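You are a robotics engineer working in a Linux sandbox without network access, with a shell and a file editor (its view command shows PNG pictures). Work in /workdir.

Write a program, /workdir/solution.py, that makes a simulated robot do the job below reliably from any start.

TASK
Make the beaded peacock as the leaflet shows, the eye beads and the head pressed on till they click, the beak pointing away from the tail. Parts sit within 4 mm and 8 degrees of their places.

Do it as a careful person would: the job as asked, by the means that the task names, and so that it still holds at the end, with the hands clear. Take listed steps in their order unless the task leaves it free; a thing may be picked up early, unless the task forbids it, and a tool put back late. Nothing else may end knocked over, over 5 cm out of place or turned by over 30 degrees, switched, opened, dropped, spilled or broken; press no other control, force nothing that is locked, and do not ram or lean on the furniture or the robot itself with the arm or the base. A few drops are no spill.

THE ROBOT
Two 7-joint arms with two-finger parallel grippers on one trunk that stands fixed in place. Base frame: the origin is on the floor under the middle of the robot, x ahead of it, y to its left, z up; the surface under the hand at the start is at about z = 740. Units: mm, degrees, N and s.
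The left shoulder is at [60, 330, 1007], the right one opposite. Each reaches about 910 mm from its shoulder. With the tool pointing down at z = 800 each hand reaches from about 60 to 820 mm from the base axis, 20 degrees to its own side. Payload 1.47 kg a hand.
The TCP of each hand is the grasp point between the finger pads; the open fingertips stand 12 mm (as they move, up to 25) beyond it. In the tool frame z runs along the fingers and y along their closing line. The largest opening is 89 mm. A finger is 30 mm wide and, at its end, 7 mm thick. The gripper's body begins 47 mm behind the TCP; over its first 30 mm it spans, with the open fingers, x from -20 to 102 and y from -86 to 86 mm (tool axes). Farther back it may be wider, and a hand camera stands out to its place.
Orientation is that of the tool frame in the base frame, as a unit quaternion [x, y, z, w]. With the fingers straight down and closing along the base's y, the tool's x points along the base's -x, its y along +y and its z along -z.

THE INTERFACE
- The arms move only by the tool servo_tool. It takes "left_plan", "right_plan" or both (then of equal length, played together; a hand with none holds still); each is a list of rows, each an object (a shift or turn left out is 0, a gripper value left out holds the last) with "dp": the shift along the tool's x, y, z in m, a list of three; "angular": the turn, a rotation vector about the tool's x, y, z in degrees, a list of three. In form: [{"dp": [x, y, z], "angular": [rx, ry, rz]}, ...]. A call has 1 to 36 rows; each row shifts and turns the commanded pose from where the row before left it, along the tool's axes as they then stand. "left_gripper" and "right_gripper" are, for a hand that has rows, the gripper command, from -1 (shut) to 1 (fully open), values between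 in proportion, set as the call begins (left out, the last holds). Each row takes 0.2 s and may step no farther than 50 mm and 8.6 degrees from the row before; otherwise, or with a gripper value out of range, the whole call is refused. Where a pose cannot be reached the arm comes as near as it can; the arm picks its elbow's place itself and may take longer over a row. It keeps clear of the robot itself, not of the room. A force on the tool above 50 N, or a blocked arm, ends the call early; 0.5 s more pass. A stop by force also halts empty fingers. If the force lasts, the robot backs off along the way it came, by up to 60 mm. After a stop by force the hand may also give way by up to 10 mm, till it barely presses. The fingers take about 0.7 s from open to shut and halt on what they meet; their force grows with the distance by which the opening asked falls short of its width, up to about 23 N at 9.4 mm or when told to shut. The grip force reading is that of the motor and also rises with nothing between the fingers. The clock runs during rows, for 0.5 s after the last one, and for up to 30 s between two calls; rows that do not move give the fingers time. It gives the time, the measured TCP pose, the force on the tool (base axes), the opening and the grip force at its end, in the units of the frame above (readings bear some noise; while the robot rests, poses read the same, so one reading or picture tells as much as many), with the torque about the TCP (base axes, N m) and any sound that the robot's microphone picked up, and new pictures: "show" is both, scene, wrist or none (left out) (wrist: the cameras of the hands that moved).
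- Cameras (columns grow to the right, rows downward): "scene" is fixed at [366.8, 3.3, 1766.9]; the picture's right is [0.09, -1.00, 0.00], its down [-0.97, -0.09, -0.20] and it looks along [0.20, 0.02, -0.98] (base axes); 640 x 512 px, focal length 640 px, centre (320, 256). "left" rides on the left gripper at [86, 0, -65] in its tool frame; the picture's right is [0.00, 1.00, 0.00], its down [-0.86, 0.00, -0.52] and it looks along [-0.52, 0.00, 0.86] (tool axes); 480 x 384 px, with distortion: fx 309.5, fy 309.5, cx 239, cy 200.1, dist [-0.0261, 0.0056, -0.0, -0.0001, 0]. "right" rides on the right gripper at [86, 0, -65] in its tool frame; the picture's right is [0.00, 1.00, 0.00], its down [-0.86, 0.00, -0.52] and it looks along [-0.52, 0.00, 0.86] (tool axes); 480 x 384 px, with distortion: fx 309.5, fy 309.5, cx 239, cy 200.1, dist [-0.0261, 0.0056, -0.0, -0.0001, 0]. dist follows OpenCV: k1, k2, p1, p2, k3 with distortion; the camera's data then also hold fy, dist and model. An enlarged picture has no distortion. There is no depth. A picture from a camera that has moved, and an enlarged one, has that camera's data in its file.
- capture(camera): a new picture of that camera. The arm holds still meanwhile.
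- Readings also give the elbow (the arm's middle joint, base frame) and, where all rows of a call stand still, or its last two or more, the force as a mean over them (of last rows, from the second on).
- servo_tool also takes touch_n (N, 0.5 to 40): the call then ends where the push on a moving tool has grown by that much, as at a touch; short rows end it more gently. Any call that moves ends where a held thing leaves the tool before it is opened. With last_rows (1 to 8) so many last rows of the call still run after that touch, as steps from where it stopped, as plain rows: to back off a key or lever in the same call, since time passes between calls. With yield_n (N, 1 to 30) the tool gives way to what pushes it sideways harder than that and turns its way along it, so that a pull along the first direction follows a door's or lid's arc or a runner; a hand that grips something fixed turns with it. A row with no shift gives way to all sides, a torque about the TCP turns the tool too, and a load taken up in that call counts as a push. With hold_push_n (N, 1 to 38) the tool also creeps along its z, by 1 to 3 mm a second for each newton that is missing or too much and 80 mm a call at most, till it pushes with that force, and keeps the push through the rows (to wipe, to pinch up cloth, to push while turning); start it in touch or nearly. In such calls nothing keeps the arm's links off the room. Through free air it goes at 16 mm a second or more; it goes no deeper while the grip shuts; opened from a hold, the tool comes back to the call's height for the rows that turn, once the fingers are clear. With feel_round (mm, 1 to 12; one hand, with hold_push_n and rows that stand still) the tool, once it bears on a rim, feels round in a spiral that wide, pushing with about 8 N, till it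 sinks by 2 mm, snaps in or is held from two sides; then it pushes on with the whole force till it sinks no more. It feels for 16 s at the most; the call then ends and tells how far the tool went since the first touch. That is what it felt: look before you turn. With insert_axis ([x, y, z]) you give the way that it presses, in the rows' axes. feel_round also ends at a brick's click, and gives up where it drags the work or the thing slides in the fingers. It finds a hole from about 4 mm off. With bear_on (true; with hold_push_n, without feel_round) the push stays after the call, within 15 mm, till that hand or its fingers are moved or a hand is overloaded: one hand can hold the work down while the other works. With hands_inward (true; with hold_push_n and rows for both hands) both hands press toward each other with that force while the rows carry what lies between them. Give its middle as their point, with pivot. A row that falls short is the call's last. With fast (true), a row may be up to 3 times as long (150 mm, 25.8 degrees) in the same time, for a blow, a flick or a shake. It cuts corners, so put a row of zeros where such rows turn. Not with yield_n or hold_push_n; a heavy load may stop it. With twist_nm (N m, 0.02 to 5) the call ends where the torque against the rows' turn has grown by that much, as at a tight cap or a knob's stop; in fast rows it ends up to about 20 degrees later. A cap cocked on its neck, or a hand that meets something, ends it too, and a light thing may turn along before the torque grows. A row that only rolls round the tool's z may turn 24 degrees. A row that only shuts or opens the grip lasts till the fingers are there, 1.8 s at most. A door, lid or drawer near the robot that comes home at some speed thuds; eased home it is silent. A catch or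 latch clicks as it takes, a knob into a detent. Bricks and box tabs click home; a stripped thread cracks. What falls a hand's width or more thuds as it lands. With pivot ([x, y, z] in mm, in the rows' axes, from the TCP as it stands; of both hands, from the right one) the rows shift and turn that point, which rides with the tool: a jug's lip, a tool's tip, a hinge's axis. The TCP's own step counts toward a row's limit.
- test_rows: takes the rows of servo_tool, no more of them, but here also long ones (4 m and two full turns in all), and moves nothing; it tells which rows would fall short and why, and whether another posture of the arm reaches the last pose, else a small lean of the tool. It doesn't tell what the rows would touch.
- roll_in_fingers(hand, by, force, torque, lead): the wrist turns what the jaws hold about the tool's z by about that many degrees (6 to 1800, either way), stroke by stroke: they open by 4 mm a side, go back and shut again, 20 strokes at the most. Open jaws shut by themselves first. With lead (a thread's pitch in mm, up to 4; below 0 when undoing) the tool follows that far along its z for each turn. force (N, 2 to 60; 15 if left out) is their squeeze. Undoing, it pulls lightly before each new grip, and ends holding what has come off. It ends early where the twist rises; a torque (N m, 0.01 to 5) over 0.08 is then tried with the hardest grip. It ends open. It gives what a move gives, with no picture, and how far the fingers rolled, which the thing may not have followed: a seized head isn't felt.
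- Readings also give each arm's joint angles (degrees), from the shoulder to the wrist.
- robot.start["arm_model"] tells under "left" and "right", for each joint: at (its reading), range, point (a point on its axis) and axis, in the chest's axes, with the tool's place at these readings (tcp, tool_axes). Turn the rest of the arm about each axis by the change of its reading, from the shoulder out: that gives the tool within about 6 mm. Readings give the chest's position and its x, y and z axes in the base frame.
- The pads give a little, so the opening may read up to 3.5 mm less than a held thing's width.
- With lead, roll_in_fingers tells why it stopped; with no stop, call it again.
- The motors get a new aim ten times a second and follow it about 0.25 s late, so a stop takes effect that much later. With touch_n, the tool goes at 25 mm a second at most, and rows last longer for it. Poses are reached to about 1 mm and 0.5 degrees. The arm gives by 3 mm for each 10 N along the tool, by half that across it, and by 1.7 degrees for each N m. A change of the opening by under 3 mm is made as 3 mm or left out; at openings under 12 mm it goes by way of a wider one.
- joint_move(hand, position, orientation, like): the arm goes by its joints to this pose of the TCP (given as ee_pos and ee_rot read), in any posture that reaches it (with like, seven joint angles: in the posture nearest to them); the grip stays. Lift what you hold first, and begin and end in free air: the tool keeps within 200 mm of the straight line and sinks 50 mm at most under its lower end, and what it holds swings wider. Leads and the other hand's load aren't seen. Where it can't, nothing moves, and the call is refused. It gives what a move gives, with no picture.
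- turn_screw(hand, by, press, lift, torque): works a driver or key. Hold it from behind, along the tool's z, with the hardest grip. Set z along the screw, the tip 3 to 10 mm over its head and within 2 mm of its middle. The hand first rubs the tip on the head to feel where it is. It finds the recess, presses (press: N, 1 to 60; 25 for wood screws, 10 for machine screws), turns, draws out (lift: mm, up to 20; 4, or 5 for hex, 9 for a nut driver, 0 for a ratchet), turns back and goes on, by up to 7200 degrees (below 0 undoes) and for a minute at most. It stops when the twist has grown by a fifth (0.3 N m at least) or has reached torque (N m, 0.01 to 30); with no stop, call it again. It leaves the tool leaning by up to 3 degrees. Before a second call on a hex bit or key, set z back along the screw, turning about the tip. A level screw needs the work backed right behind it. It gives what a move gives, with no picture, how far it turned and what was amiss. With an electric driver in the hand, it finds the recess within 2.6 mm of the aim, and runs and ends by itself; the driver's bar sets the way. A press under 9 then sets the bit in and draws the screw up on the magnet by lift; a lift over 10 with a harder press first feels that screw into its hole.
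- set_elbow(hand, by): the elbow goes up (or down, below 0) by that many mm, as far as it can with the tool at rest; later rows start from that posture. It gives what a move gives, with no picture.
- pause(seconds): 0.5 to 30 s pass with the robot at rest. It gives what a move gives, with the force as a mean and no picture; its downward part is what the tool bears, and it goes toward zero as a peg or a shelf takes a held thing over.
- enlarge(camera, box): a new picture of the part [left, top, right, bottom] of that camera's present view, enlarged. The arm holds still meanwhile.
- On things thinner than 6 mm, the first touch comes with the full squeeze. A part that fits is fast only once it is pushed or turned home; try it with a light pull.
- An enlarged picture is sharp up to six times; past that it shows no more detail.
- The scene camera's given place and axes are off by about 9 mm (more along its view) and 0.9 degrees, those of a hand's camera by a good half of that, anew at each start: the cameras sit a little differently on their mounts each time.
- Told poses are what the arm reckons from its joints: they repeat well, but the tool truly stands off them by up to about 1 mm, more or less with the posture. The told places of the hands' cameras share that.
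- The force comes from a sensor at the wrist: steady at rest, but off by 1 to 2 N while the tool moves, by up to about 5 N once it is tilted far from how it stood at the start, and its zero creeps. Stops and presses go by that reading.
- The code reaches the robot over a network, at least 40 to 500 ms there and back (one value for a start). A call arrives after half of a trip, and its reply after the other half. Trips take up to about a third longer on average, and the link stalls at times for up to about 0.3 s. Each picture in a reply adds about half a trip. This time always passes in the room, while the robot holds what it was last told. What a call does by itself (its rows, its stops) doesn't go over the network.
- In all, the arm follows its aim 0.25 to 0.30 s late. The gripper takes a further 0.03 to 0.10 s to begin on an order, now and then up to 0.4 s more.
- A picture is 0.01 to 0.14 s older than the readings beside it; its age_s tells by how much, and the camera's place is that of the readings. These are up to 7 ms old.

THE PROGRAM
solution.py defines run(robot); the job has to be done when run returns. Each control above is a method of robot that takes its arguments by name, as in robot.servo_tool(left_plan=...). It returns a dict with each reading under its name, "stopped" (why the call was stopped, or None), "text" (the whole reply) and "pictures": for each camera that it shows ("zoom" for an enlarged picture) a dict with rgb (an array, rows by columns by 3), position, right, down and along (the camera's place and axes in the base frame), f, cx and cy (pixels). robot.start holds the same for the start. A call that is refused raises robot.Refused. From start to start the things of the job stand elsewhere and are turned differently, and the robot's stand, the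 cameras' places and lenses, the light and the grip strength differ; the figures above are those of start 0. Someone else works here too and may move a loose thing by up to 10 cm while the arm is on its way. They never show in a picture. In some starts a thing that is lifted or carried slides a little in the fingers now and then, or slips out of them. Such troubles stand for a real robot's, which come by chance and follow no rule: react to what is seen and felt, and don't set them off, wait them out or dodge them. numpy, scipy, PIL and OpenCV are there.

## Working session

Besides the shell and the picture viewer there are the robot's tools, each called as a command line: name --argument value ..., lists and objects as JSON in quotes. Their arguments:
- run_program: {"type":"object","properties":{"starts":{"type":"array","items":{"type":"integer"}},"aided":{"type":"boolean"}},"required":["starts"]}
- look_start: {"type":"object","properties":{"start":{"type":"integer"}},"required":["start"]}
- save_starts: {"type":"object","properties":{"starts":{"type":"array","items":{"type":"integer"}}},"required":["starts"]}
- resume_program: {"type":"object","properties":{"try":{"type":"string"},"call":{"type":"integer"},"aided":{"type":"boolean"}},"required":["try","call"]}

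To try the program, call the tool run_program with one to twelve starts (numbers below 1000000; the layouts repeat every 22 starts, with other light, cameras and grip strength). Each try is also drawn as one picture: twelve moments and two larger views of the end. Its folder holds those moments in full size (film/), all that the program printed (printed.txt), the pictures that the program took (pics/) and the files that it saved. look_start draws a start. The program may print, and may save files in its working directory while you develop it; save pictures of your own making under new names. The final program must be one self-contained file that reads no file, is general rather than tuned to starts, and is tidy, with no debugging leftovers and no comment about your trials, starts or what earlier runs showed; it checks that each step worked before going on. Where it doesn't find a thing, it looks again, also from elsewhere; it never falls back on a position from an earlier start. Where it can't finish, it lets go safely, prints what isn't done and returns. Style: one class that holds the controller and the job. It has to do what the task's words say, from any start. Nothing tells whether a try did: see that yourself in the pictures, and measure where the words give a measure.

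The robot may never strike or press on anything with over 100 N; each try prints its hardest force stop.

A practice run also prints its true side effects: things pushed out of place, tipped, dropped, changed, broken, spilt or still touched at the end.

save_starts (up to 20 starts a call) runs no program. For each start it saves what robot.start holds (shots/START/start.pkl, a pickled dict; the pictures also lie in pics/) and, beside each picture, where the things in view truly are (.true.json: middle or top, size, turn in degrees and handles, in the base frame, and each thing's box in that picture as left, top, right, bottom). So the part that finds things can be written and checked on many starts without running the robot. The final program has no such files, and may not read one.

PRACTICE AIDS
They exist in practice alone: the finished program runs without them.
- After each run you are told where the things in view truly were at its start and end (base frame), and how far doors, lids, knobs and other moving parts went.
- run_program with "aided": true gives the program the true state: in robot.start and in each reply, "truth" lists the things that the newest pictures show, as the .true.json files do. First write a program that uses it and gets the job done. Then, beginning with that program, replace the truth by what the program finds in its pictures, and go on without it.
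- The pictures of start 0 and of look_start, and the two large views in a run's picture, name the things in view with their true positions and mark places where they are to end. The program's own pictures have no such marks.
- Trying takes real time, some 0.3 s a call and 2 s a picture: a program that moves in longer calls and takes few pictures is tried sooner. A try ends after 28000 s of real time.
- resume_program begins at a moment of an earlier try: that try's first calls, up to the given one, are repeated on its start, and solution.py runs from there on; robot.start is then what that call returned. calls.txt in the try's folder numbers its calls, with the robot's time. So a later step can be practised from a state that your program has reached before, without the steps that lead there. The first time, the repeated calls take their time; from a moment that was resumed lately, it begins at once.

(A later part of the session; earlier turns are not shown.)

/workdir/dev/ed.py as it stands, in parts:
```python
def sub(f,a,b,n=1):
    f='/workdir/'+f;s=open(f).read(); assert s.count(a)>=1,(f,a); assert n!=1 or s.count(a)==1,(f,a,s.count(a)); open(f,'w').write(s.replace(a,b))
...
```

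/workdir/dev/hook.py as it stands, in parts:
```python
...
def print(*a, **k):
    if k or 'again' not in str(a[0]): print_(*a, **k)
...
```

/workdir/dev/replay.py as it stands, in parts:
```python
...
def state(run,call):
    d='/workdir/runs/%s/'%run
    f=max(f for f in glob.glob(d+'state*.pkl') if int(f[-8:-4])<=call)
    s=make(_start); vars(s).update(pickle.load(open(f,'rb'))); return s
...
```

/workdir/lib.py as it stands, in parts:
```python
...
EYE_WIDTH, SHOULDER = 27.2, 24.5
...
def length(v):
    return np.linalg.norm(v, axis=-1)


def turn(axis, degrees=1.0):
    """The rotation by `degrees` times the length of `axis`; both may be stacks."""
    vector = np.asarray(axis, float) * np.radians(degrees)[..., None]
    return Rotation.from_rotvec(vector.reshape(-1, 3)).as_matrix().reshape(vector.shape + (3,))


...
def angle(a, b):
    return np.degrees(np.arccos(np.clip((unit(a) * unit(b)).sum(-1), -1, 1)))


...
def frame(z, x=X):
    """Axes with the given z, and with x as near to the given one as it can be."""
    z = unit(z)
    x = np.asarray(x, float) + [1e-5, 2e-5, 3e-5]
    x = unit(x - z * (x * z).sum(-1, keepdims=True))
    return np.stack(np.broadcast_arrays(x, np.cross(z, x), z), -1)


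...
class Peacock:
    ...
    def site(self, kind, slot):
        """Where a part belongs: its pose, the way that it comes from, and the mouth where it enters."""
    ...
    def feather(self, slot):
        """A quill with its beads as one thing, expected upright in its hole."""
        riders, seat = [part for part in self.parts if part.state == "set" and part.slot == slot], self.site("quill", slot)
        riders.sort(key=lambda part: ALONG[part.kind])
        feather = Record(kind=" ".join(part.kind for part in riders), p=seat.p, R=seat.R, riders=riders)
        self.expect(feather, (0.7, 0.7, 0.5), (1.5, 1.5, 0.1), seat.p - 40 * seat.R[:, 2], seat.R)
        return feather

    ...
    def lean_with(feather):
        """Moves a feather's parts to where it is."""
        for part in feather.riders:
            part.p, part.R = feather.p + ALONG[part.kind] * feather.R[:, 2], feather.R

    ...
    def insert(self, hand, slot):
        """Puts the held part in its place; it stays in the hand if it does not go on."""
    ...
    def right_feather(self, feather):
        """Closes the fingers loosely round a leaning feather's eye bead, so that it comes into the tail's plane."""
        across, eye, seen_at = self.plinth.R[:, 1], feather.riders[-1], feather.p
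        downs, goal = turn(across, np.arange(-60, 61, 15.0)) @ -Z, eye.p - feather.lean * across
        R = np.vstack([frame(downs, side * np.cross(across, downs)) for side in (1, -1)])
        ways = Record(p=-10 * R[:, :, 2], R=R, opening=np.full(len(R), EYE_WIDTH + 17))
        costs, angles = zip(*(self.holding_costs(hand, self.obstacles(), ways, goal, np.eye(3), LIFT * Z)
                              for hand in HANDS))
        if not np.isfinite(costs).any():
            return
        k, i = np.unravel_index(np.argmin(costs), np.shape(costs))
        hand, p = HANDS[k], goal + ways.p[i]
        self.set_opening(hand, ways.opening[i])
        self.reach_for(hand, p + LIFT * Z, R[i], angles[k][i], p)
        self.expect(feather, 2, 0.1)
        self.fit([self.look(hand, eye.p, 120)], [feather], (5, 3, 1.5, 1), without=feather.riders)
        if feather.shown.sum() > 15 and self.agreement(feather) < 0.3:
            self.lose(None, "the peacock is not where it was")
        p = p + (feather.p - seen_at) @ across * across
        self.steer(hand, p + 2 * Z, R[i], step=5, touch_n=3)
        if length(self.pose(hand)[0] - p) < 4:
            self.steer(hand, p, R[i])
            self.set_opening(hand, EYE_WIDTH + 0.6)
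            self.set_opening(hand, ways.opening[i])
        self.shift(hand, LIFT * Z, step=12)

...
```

```bash
cd /workdir && python3 - <<'E'
import sys,re; sys.path.insert(0,'dev')
from ed import *
sub('src/g_job.py','''        downs, goal = turn(across, np.arange(-60, 61, 15.0)) @ -Z, eye.p - feather.lean * across
        R = np.vstack([frame(downs, side * np.cross(across, downs)) for side in (1, -1)])
        ways = Record(p=-10 * R[:, :, 2], R=R, opening=np.full(len(R), EYE_WIDTH + 17))
''','''        downs, goal = turn(across, np.arange(-75, 76, 7.5)) @ -Z, eye.p - feather.lean * across
        R = np.vstack([frame(downs, side * np.cross(across, downs)) for side in (1, -1)])
        offsets = np.vstack([R @ (x, 0, z) for x, z in ((0, -12), (0, -19), (10, -19), (-10, -19))])
        R = np.tile(R, (4, 1, 1))
        ways = Record(p=offsets, R=R, opening=np.full(len(R), EYE_WIDTH + 17))
''')
sub('src/g_job.py','''        k, i = np.unravel_index(np.argmin(costs), np.shape(costs))
''','''        k, i = np.unravel_index(np.argmin(costs + length(offsets) / 10), np.shape(costs))
''')
E
OUT=lib.py ./build.sh; ./build.sh dev/hook.py; cat > /tmp/t.py <<'E'
import sys; sys.path.insert(0,'/workdir/dev')
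from replay import *
import time
for run in sys.argv[1:]:
    s=state(run,5000); s.leaning=None; s.bad_poses=[]
    out=[]; t=time.time()
    s.parts=[p for p in s.parts if p.kind!='head']; site=s.site('head',None); s.parts.append(Record(kind='head',p=site.p,R=site.R,state='set',slot=None))
    for slot in range(5):
        f=s.feather(slot); s.lean_with(f); f.lean=0
        class Stop(Exception): pass
        def so(hand,o): pass
        def rf(hand,p,R,q,goal): out.append('%s t%.0f d%.0f'%(hand[0],angle(R[:,2],-Z),length(goal-f.riders[-1].p))); raise Stop
        s.set_opening=so; s.reach_for=rf
        try: s.right_feather(f); out.append('NONE')
        except Stop: pass
    print(run,out,'%.1f'%(time.time()-t))
E
cd runs; ls -d 025_* 022_* 021_start1[457] 020_start{1,4,5,10,12,13,21} | xargs -P 6 -n 4 python3 /tmp/t.py 2>&1 | tail -40
```

```text
020_start1 ['l t0 d12', 'l t0 d12', 'l t7 d12', 'l t15 d12', 'r t0 d12'] 5.4
020_start10 ['r t0 d12', 'r t0 d12', 'r t0 d12', 'r t0 d12', 'r t0 d12'] 5.1
020_start12 ['l t0 d12', 'l t7 d12', 'l t15 d12', 'l t22 d12', 'l t30 d19'] 5.4
020_start13 ['r t0 d12', 'r t0 d12', 'r t0 d12', 'r t7 d12', 'l t0 d12'] 5.4
021_start15 ['l t0 d12', 'l t0 d12', 'l t0 d12', 'l t7 d12', 'l t7 d12'] 5.4
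021_start17 ['r t15 d19', 'r t7 d12', 'r t0 d12', 'r t0 d12', 'r t0 d12'] 5.9
022_start23 ['l t0 d12', 'l t0 d12', 'l t7 d12', 'l t15 d12', 'r t0 d12'] 5.6
022_start24 ['r t0 d12', 'r t0 d12', 'r t0 d12', 'r t0 d12', 'r t0 d12'] 5.5
022_start40 ['l t0 d12', 'l t0 d12', 'l t7 d12', 'r t7 d12', 'r t0 d12'] 5.7
022_start43 ['l t0 d12', 'l t0 d12', 'l t0 d12', 'l t0 d12', 'l t7 d12'] 5.1
025_start45 ['l t0 d12', 'l t0 d12', 'l t7 d12', 'l t15 d12', 'r t0 d12'] 5.9
025_start46 ['r t0 d12', 'r t0 d12', 'r t0 d12', 'r t0 d12', 'r t0 d12'] 5.8
025_start48 ['r t0 d12', 'l t0 d12', 'r t0 d12', 'r t0 d12', 'r t0 d12'] 5.8
025_start53 ['r t15 d19', 'r t15 d12', 'r t0 d12', 'l t0 d12', 'l t0 d12'] 5.5
025_start57 ['r t0 d12', 'r t0 d12', 'r t7 d12', 'l t0 d12', 'l t0 d12'] 5.4
025_start65 ['l t0 d12', 'l t0 d12', 'l t0 d12', 'l t0 d12', 'l t7 d12'] 5.9
020_start21 ['l t0 d12', 'l t0 d12', 'l t0 d12', 'l t0 d12', 'l t7 d12'] 5.2
020_start4 ['r t0 d12', 'r t0 d12', 'r t0 d12', 'r t0 d12', 'r t0 d12'] 5.9
020_start5 ['r t0 d12', 'r t0 d12', 'r t0 d12', 'l t0 d12', 'l t7 d12'] 5.7
021_start14 ['l t0 d12', 'l t7 d12', 'r t7 d12', 'r t0 d12', 'r t0 d12'] 5.9
022_start26 ['l t0 d12', 'l t0 d12', 'l t0 d12', 'l t0 d12', 'r t0 d12'] 6.0
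022_start28 ['r t0 d12', 'r t0 d12', 'r t0 d12', 'r t7 d12', 'r t7 d12'] 5.7
022_start31 ['r t15 d19', 'r t15 d12', 'r t0 d12', 'l t0 d12', 'l t0 d12'] 5.8
022_start37 ['l t0 d12', 'l t0 d12', 'l t0 d12', 'l t7 d12', 'l t7 d12'] 5.4
```

run_program --starts '[50,51,52,54,56,60,63,75]'

```text
start 50: the program ran to its end; ended at 1659 s after 966 calls; force stops 0; side effects: none; picture: runs/026_start50/film.png
truly, at the start (base frame, mm): peacock plinth middle [630.0, -71.0, 785.0], turned 3.0 degrees; quill middle [681.0, 315.0, 799.0], turned 90.0 degrees; large navy silk bead middle [524.0, 310.0, 749.0], turned -106.0 degrees; quill middle [682.0, 273.0, 799.0], turned 90.0 degrees; large teal silk bead middle [523.0, 254.0, 749.0], turned -98.0 degrees; quill middle [682.0, 231.0, 799.0], turned 90.0 degrees; large navy silk bead middle [521.0, 153.0, 757.0], turned -180.0 degrees; quill middle [682.0, 189.0, 799.0], turned 90.0 degrees; large teal silk bead middle [620.0, 136.0, 766.0], turned 45.0 degrees; quill middle [682.0, 147.0, 799.0], turned 90.0 degrees; large navy silk bead middle [555.0, 164.0, 766.0], turned 81.0 degrees; lapis body bead middle [590.0, -413.0, 761.0], turned 2.0 degrees; eye bead middle [761.0, -286.0, 753.0], turned -153.0 degrees; eye bead middle [580.0, -198.0, 762.0], turned 9.0 degrees; eye bead middle [759.0, -385.0, 753.0], turned 138.0 degrees; eye bead middle [558.0, -266.0, 762.0], turned 76.0 degrees
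truly, at the end (base frame, mm): peacock plinth middle [630.0, -71.0, 785.0], turned 3.0 degrees; quill middle [580.0, -48.0, 826.0], turned -17.0 degrees; large navy silk bead middle [628.0, -46.0, 865.0], turned 65.0 degrees; large teal silk bead middle [663.0, -42.0, 858.0], turned -94.0 degrees; large navy silk bead middle [566.0, -48.0, 839.0], turned 174.0 degrees; quill middle [655.0, -43.0, 841.0], turned 107.0 degrees; quill middle [627.0, -46.0, 846.0], turned 109.0 degrees; large navy silk bead middle [690.0, -41.0, 839.0], turned 51.0 degrees; lapis body bead middle [632.0, -95.0, 797.0], turned -36.0 degrees; eye bead middle [578.0, -47.0, 894.0], turned -53.0 degrees; eye bead middle [678.0, -41.0, 894.0], turned 148.0 degrees; eye bead middle [718.0, -40.0, 866.0], turned 88.0 degrees; eye bead middle [538.0, -49.0, 866.0], turned -70.0 degrees; eye bead middle [627.0, -47.0, 904.0], turned 168.0 degrees; peacock head middle [631.0, -100.0, 849.0], turned 3.0 degrees; polishing cloth middle [580.0, 550.0, 758.0], its own corners [[632.0, 626.0, 741.0], [581.0, 633.0, 748.0], [557.0, 456.0, 741.0], [662.0, 537.0, 753.0]], 29% lying open
The peacock is complete.

start 51: the program ran to its end; ended at 2347 s after 1187 calls; force stops 0; side effects: none; picture: runs/026_start51/film.png
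truly, at the start (base frame, mm): peacock plinth middle [611.0, -7.0, 785.0], turned 170.0 degrees; quill middle [631.0, 365.0, 799.0], turned 90.0 degrees; large navy silk bead middle [609.0, 401.0, 757.0], turned 81.0 degrees; quill middle [631.0, 323.0, 799.0], turned 90.0 degrees; large teal silk bead middle [709.0, 221.0, 757.0], turned -42.0 degrees; quill middle [631.0, 281.0, 799.0], turned 90.0 degrees; large navy silk bead middle [472.0, 351.0, 749.0], turned 113.0 degrees; quill middle [632.0, 239.0, 799.0], turned 90.0 degrees; large teal silk bead middle [578.0, 201.0, 766.0], turned 154.0 degrees; quill middle [632.0, 197.0, 799.0], turned 90.0 degrees; large navy silk bead middle [465.0, 258.0, 757.0], turned 115.0 degrees; lapis body bead middle [463.0, -351.0, 761.0], turned -67.0 degrees; eye bead middle [684.0, -298.0, 753.0], turned -49.0 degrees; eye bead middle [653.0, -202.0, 762.0], turned -74.0 degrees; eye bead middle [719.0, -244.0, 753.0], turned -17.0 degrees; eye bead middle [430.0, -189.0, 753.0], turned -28.0 degrees
truly, at the end (base frame, mm): peacock plinth middle [611.0, -7.0, 785.0], turned 170.0 degrees; quill middle [559.0, -24.0, 826.0], turned 115.0 degrees; large navy silk bead middle [545.0, -21.0, 839.0], turned -41.0 degrees; quill middle [654.0, -41.0, 826.0], turned 70.0 degrees; large teal silk bead middle [572.0, -27.0, 858.0], turned 166.0 degrees; quill middle [632.0, -37.0, 841.0], turned 80.0 degrees; large navy silk bead middle [608.0, -32.0, 865.0], turned -29.0 degrees; quill middle [580.0, -28.0, 841.0], turned 38.0 degrees; large teal silk bead middle [640.0, -39.0, 858.0], turned 156.0 degrees; quill middle [607.0, -32.0, 846.0], turned 91.0 degrees; large navy silk bead middle [668.0, -43.0, 839.0], turned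 0.0 degrees; lapis body bead middle [615.0, 16.0, 797.0], turned 121.0 degrees; eye bead middle [609.0, -32.0, 904.0], turned -62.0 degrees; eye bead middle [518.0, -16.0, 866.0], turned -8.0 degrees; eye bead middle [557.0, -25.0, 894.0], turned -3.0 degrees; eye bead middle [655.0, -42.0, 894.0], turned -119.0 degrees
The peacock is complete.

start 52: the program ran to its end; ended at 1522 s after 782 calls; force stops 0; side effects: none; picture: runs/026_start52/film.png
truly, at the start (base frame, mm): peacock plinth middle [690.0, 1.0, 785.0], turned 169.0 degrees; quill middle [731.0, 315.0, 799.0], turned 90.0 degrees; large navy silk bead middle [653.0, 312.0, 766.0], turned 144.0 degrees; quill middle [732.0, 273.0, 799.0], turned 90.0 degrees; large teal silk bead middle [571.0, 190.0, 757.0], turned 32.0 degrees; quill middle [732.0, 231.0, 799.0], turned 90.0 degrees; large navy silk bead middle [582.0, 247.0, 757.0], turned 31.0 degrees; quill middle [732.0, 189.0, 799.0], turned 90.0 degrees; large teal silk bead middle [689.0, 150.0, 766.0], turned -65.0 degrees; quill middle [732.0, 147.0, 799.0], turned 90.0 degrees; large navy silk bead middle [778.0, 249.0, 757.0], turned 150.0 degrees; lapis body bead middle [560.0, -406.0, 761.0], turned 3.0 degrees; eye bead middle [796.0, -186.0, 753.0], turned 7.0 degrees; eye bead middle [656.0, -310.0, 762.0], turned -160.0 degrees; eye bead middle [797.0, -348.0, 753.0], turned -105.0 degrees; eye bead middle [744.0, -235.0, 762.0], turned 86.0 degrees
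truly, at the end (base frame, mm): peacock plinth middle [690.0, 1.0, 785.0], turned 169.0 degrees; quill middle [732.0, -33.0, 826.0], turned 148.0 degrees; large navy silk bead middle [624.0, -12.0, 839.0], turned 156.0 degrees; quill middle [638.0, -15.0, 826.0], turned 8.0 degrees; large teal silk bead middle [571.0, 190.0, 757.0], turned 32.0 degrees; quill middle [711.0, -30.0, 841.0], turned 92.0 degrees; large navy silk bead middle [746.0, -35.0, 839.0], turned 50.0 degrees; quill middle [659.0, -19.0, 841.0], turned -62.0 degrees; large teal silk bead middle [687.0, 151.0, 766.0], turned -65.0 degrees; quill middle [685.0, -24.0, 846.0], turned 88.0 degrees; large navy silk bead middle [866.0, 250.0, 749.0], turned 27.0 degrees; lapis body bead middle [560.0, -406.0, 761.0], turned 3.0 degrees; eye bead middle [796.0, -186.0, 753.0], turned 7.0 degrees; eye bead middle [656.0, -310.0, 762.0], turned -160.0 degrees; eye bead middle [797.0, -348.0, 753.0], turned -105.0 degrees; eye bead middle [744.0, -235.0, 762.0], turned 86.0 degrees
Not done: navy 3, teal 2, teal 4, eye 1, eye 5, eye 2, eye 4, eye 3, body, head

start 54: the program ran to its end; ended at 1542 s after 921 calls; force stops 0; side effects: none; picture: runs/026_start54/film.png
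truly, at the start (base frame, mm): peacock plinth middle [537.0, -74.0, 785.0], turned -116.0 degrees; quill middle [619.0, 268.0, 799.0], turned 90.0 degrees; large navy silk bead middle [557.0, 60.0, 757.0], turned -79.0 degrees; quill middle [619.0, 226.0, 799.0], turned 90.0 degrees; large teal silk bead middle [579.0, 181.0, 766.0], turned 76.0 degrees; quill middle [619.0, 184.0, 799.0], turned 90.0 degrees; large navy silk bead middle [500.0, 172.0, 766.0], turned 178.0 degrees; quill middle [619.0, 142.0, 799.0], turned 90.0 degrees; large teal silk bead middle [510.0, 316.0, 749.0], turned 149.0 degrees; quill middle [619.0, 100.0, 799.0], turned 90.0 degrees; large navy silk bead middle [676.0, 208.0, 749.0], turned -101.0 degrees; lapis body bead middle [384.0, -412.0, 761.0], turned 138.0 degrees; eye bead middle [619.0, -316.0, 762.0], turned 52.0 degrees; eye bead middle [600.0, -395.0, 762.0], turned -76.0 degrees; eye bead middle [684.0, -399.0, 753.0], turned 4.0 degrees; eye bead middle [439.0, -293.0, 753.0], turned 51.0 degrees
truly, at the end (base frame, mm): peacock plinth middle [537.0, -74.0, 785.0], turned -116.0 degrees; quill middle [581.0, -42.0, 826.0], turned -37.0 degrees; large navy silk bead middle [532.0, -141.0, 839.0], turned -67.0 degrees; quill middle [539.0, -129.0, 826.0], turned -16.0 degrees; large teal silk bead middle [575.0, -54.0, 858.0], turned -55.0 degrees; quill middle [571.0, -61.0, 841.0], turned 168.0 degrees; large navy silk bead middle [587.0, -30.0, 839.0], turned -127.0 degrees; quill middle [548.0, -109.0, 841.0], turned -12.0 degrees; large teal silk bead middle [544.0, -116.0, 858.0], turned -14.0 degrees; quill middle [560.0, -85.0, 846.0], turned -6.0 degrees; large navy silk bead middle [560.0, -84.0, 865.0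], turned 87.0 degrees; lapis body bead middle [515.0, -63.0, 797.0], turned -45.0 degrees; eye bead middle [581.0, -40.0, 894.0], turned -141.0 degrees; eye bead middle [520.0, -166.0, 866.0], turned 87.0 degrees; eye bead middle [560.0, -83.0, 904.0], turned 177.0 degrees; eye bead middle [537.0, -130.0, 894.0], turned -75.0 degrees
The peacock is complete.

start 56: the program ran to its end; ended at 1778 s after 874 calls; force stops 0; side effects: none; picture: runs/026_start56/film.png
truly, at the start (base frame, mm): peacock plinth middle [699.0, -31.0, 785.0], turned -9.0 degrees; quill middle [731.0, 315.0, 799.0], turned 90.0 degrees; large navy silk bead middle [681.0, 353.0, 757.0], turned -125.0 degrees; quill middle [732.0, 273.0, 799.0], turned 90.0 degrees; large teal silk bead middle [623.0, 223.0, 766.0], turned -46.0 degrees; quill middle [732.0, 231.0, 799.0], turned 90.0 degrees; large navy silk bead middle [688.0, 223.0, 766.0], turned 65.0 degrees; quill middle [732.0, 189.0, 799.0], turned 90.0 degrees; large teal silk bead middle [683.0, 149.0, 766.0], turned 36.0 degrees; quill middle [732.0, 147.0, 799.0], turned 90.0 degrees; large navy silk bead middle [571.0, 191.0, 757.0], turned -15.0 degrees; lapis body bead middle [570.0, -343.0, 761.0], turned -110.0 degrees; eye bead middle [683.0, -246.0, 762.0], turned -167.0 degrees; eye bead middle [751.0, -259.0, 762.0], turned 122.0 degrees; eye bead middle [815.0, -285.0, 753.0], turned -32.0 degrees; eye bead middle [659.0, -323.0, 762.0], turned 126.0 degrees
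truly, at the end (base frame, mm): peacock plinth middle [699.0, -31.0, 785.0], turned -9.0 degrees; quill middle [656.0, 2.0, 826.0], turned 12.0 degrees; large navy silk bead middle [705.0, -5.0, 865.0], turned -61.0 degrees; large navy silk bead middle [765.0, -16.0, 839.0], turned -116.0 degrees; large teal silk bead middle [738.0, -11.0, 858.0], turned 37.0 degrees; quill middle [705.0, -5.0, 846.0], turned 97.0 degrees; large navy silk bead middle [642.0, 4.0, 839.0], turned 22.0 degrees; lapis body bead middle [695.0, -55.0, 797.0], turned -101.0 degrees; eye bead middle [615.0, 8.0, 866.0], turned -78.0 degrees; eye bead middle [753.0, -14.0, 894.0], turned -129.0 degrees; eye bead middle [706.0, -6.0, 904.0], turned 180.0 degrees; eye bead middle [792.0, -21.0, 866.0], turned 161.0 degrees; eye bead middle [654.0, 3.0, 894.0], turned -58.0 degrees; peacock head middle [695.0, -59.0, 849.0], turned -9.0 degrees; polishing cloth middle [630.0, 550.0, 758.0], its own corners [[682.0, 626.0, 741.0], [631.0, 633.0, 748.0], [607.0, 456.0, 741.0], [712.0, 537.0, 753.0]], 29% lying open; eye bead board middle [680.0, -260.0, 748.0], turned -90.0 degrees
The peacock is complete.

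start 60: the program did not end by itself; ended at 81 s after 44 calls; force stops 0; side effects: none; picture: runs/026_start60/film.png
truly, at the start (base frame, mm): peacock plinth middle [581.0, -101.0, 785.0], turned 0.0 degrees; quill middle [682.0, 265.0, 799.0], turned 90.0 degrees; large navy silk bead middle [544.0, 340.0, 757.0], turned 8.0 degrees; quill middle [682.0, 223.0, 799.0], turned 90.0 degrees; large teal silk bead middle [763.0, 165.0, 757.0], turned -165.0 degrees; quill middle [682.0, 181.0, 799.0], turned 90.0 degrees; large navy silk bead middle [751.0, 223.0, 757.0], turned 157.0 degrees; quill middle [682.0, 139.0, 799.0], turned 90.0 degrees; large teal silk bead middle [586.0, 49.0, 749.0], turned -174.0 degrees; quill middle [682.0, 97.0, 799.0], turned 90.0 degrees; large navy silk bead middle [556.0, 136.0, 766.0], turned 138.0 degrees; lapis body bead middle [521.0, -378.0, 761.0], turned -119.0 degrees; eye bead middle [741.0, -279.0, 753.0], turned -28.0 degrees; eye bead middle [585.0, -331.0, 762.0], turned 19.0 degrees; eye bead middle [521.0, -306.0, 753.0], turned -167.0 degrees; eye bead middle [767.0, -370.0, 753.0], turned 63.0 degrees
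truly, at the end (base frame, mm): peacock plinth middle [581.0, -101.0, 785.0], turned 0.0 degrees; quill middle [682.0, 265.0, 799.0], turned 90.0 degrees; large navy silk bead middle [544.0, 340.0, 757.0], turned 8.0 degrees; quill middle [682.0, 223.0, 799.0], turned 90.0 degrees; large teal silk bead middle [763.0, 165.0, 757.0], turned -165.0 degrees; quill middle [682.0, 181.0, 799.0], turned 90.0 degrees; large navy silk bead middle [751.0, 223.0, 757.0], turned 157.0 degrees; quill middle [682.0, 139.0, 799.0], turned 90.0 degrees; large teal silk bead middle [586.0, 49.0, 749.0], turned -174.0 degrees; quill middle [682.0, 97.0, 799.0], turned 90.0 degrees; large navy silk bead middle [556.0, 136.0, 766.0], turned 138.0 degrees; lapis body bead middle [521.0, -378.0, 761.0], turned -119.0 degrees; eye bead middle [741.0, -279.0, 753.0], turned -28.0 degrees; eye bead middle [585.0, -331.0, 762.0], turned 19.0 degrees; eye bead middle [521.0, -306.0, 753.0], turned -167.0 degrees; eye bead middle [767.0, -370.0, 753.0], turned 63.0 degrees

start 63: the program ran to its end; ended at 1471 s after 766 calls; force stops 0; side effects: none; picture: runs/026_start63/film.png
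truly, at the start (base frame, mm): peacock plinth middle [521.0, 24.0, 785.0], turned 119.0 degrees; quill middle [631.0, 365.0, 799.0], turned 90.0 degrees; large navy silk bead middle [580.0, 184.0, 766.0], turned -134.0 degrees; quill middle [631.0, 323.0, 799.0], turned 90.0 degrees; large teal silk bead middle [675.0, 238.0, 757.0], turned -180.0 degrees; quill middle [631.0, 281.0, 799.0], turned 90.0 degrees; large navy silk bead middle [708.0, 290.0, 757.0], turned -69.0 degrees; quill middle [632.0, 239.0, 799.0], turned 90.0 degrees; large teal silk bead middle [484.0, 198.0, 757.0], turned 73.0 degrees; quill middle [632.0, 197.0, 799.0], turned 90.0 degrees; large navy silk bead middle [585.0, 299.0, 766.0], turned -136.0 degrees; lapis body bead middle [536.0, -345.0, 761.0], turned -179.0 degrees; eye bead middle [653.0, -163.0, 762.0], turned -171.0 degrees; eye bead middle [555.0, -173.0, 762.0], turned 4.0 degrees; eye bead middle [459.0, -266.0, 753.0], turned -130.0 degrees; eye bead middle [690.0, -286.0, 753.0], turned -117.0 degrees
truly, at the end (base frame, mm): peacock plinth middle [521.0, 24.0, 785.0], turned 119.0 degrees; quill middle [475.0, 53.0, 826.0], turned -162.0 degrees; large navy silk bead middle [469.0, 66.0, 839.0], turned 13.0 degrees; quill middle [522.0, -31.0, 826.0], turned 40.0 degrees; large teal silk bead middle [482.0, 41.0, 858.0], turned 109.0 degrees; quill middle [511.0, -13.0, 841.0], turned 43.0 degrees; large navy silk bead middle [499.0, 9.0, 865.0], turned -115.0 degrees; quill middle [485.0, 34.0, 841.0], turned -38.0 degrees; large teal silk bead middle [515.0, -20.0, 858.0], turned 23.0 degrees; quill middle [499.0, 10.0, 846.0], turned 46.0 degrees; large navy silk bead middle [529.0, -43.0, 839.0], turned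 -179.0 degrees; lapis body bead middle [541.0, 35.0, 797.0], turned -154.0 degrees; eye bead middle [455.0, 90.0, 866.0], turned -13.0 degrees; eye bead middle [474.0, 55.0, 894.0], turned -45.0 degrees; eye bead middle [543.0, -67.0, 866.0], turned 19.0 degrees; eye bead middle [523.0, -33.0, 894.0], turned 110.0 degrees
The peacock is complete.

start 75: the program ran to its end; ended at 1801 s after 951 calls; force stops 0; side effects: none; picture: runs/026_start75/film.png
truly, at the start (base frame, mm): peacock plinth middle [657.0, -17.0, 785.0], turned 170.0 degrees; quill middle [681.0, 315.0, 799.0], turned 90.0 degrees; large navy silk bead middle [594.0, 362.0, 749.0], turned -9.0 degrees; quill middle [682.0, 273.0, 799.0], turned 90.0 degrees; large teal silk bead middle [624.0, 290.0, 766.0], turned 165.0 degrees; quill middle [682.0, 231.0, 799.0], turned 90.0 degrees; large navy silk bead middle [524.0, 194.0, 757.0], turned -167.0 degrees; quill middle [682.0, 189.0, 799.0], turned 90.0 degrees; large teal silk bead middle [508.0, 93.0, 757.0], turned -66.0 degrees; quill middle [682.0, 147.0, 799.0], turned 90.0 degrees; large navy silk bead middle [725.0, 166.0, 757.0], turned 137.0 degrees; lapis body bead middle [566.0, -405.0, 761.0], turned -27.0 degrees; eye bead middle [624.0, -334.0, 762.0], turned -22.0 degrees; eye bead middle [759.0, -325.0, 753.0], turned 34.0 degrees; eye bead middle [764.0, -264.0, 753.0], turned -97.0 degrees; eye bead middle [543.0, -294.0, 762.0], turned 45.0 degrees
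truly, at the end (base frame, mm): peacock plinth middle [657.0, -17.0, 785.0], turned 170.0 degrees; quill middle [701.0, -51.0, 826.0], turned 149.0 degrees; large navy silk bead middle [652.0, -42.0, 865.0], turned 87.0 degrees; quill middle [606.0, -34.0, 826.0], turned -90.0 degrees; large teal silk bead middle [619.0, -37.0, 858.0], turned 153.0 degrees; quill middle [679.0, -48.0, 841.0], turned 94.0 degrees; large navy silk bead middle [715.0, -53.0, 839.0], turned 139.0 degrees; quill middle [627.0, -39.0, 841.0], turned 136.0 degrees; large teal silk bead middle [687.0, -49.0, 858.0], turned 91.0 degrees; quill middle [653.0, -42.0, 846.0], turned 98.0 degrees; large navy silk bead middle [592.0, -31.0, 839.0], turned -40.0 degrees; lapis body bead middle [661.0, 6.0, 797.0], turned -168.0 degrees; eye bead middle [742.0, -58.0, 866.0], turned 137.0 degrees; eye bead middle [565.0, -26.0, 866.0], turned -76.0 degrees; eye bead middle [604.0, -34.0, 894.0], turned -66.0 degrees; eye bead middle [702.0, -52.0, 894.0], turned -158.0 degrees
The peacock is complete.
```

```bash
cd /workdir; cat runs/026_start60/printed.txt; cut -c1-300 runs/026_start60/log.txt; tail -5 runs/026_start60/calls.txt; ls -la runs/026_start60 | head -20; free -g; nproc; cat /sys/fs/cgroup/memory.max /sys/fs/cgroup/memory.peak /sys/fs/cgroup/memory.events 2>/dev/null
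```

```text
   0     0 survey
  44    80 surveyed ([580.6, -101.0, 740.1], -0.2, 'agree 0.91') missing [] [('body', 520, -377, 761), ('eye', 766, -370, 754), ('eye', 519, -306, 754), ('eye', 741, -280, 754), ('eye', 681, -384, 763), ('eye', 583, -331, 763), ('teal', 585, 48, 749), ('quill', 681, 222, 799), ('navy', 555, 136, 766
40 74.7 s joint_move
41 74.9 s enlarge
42 78.3 s joint_move
43 80.0 s joint_move
44 80.3 s enlarge
total 1316
drwxr-xr-x  4 agent agent    4096 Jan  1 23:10 .
drwxr-xr-x 58 agent agent    4096 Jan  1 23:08 ..
-rw-r--r--  1 agent agent     870 Jan  1  1970 calls.txt
drwxr-xr-x  2 agent agent    4096 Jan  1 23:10 film
-rw-r--r--  1 agent agent 1129131 Jan  1  1970 film.png
-rw-r--r--  1 agent agent     525 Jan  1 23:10 log.txt
drwxr-xr-x  2 agent agent    4096 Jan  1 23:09 pics
-rw-r--r--  1 agent agent       0 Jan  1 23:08 printed.txt
-rw-r--r--  1 agent agent  126059 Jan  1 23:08 solution.py
-rw-r--r--  1 agent agent   62848 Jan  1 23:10 state0044.pkl
               total        used        free      shared  buff/cache   available
Mem:               3           0           3           0           0           3
Swap:              0           0           0
2
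```

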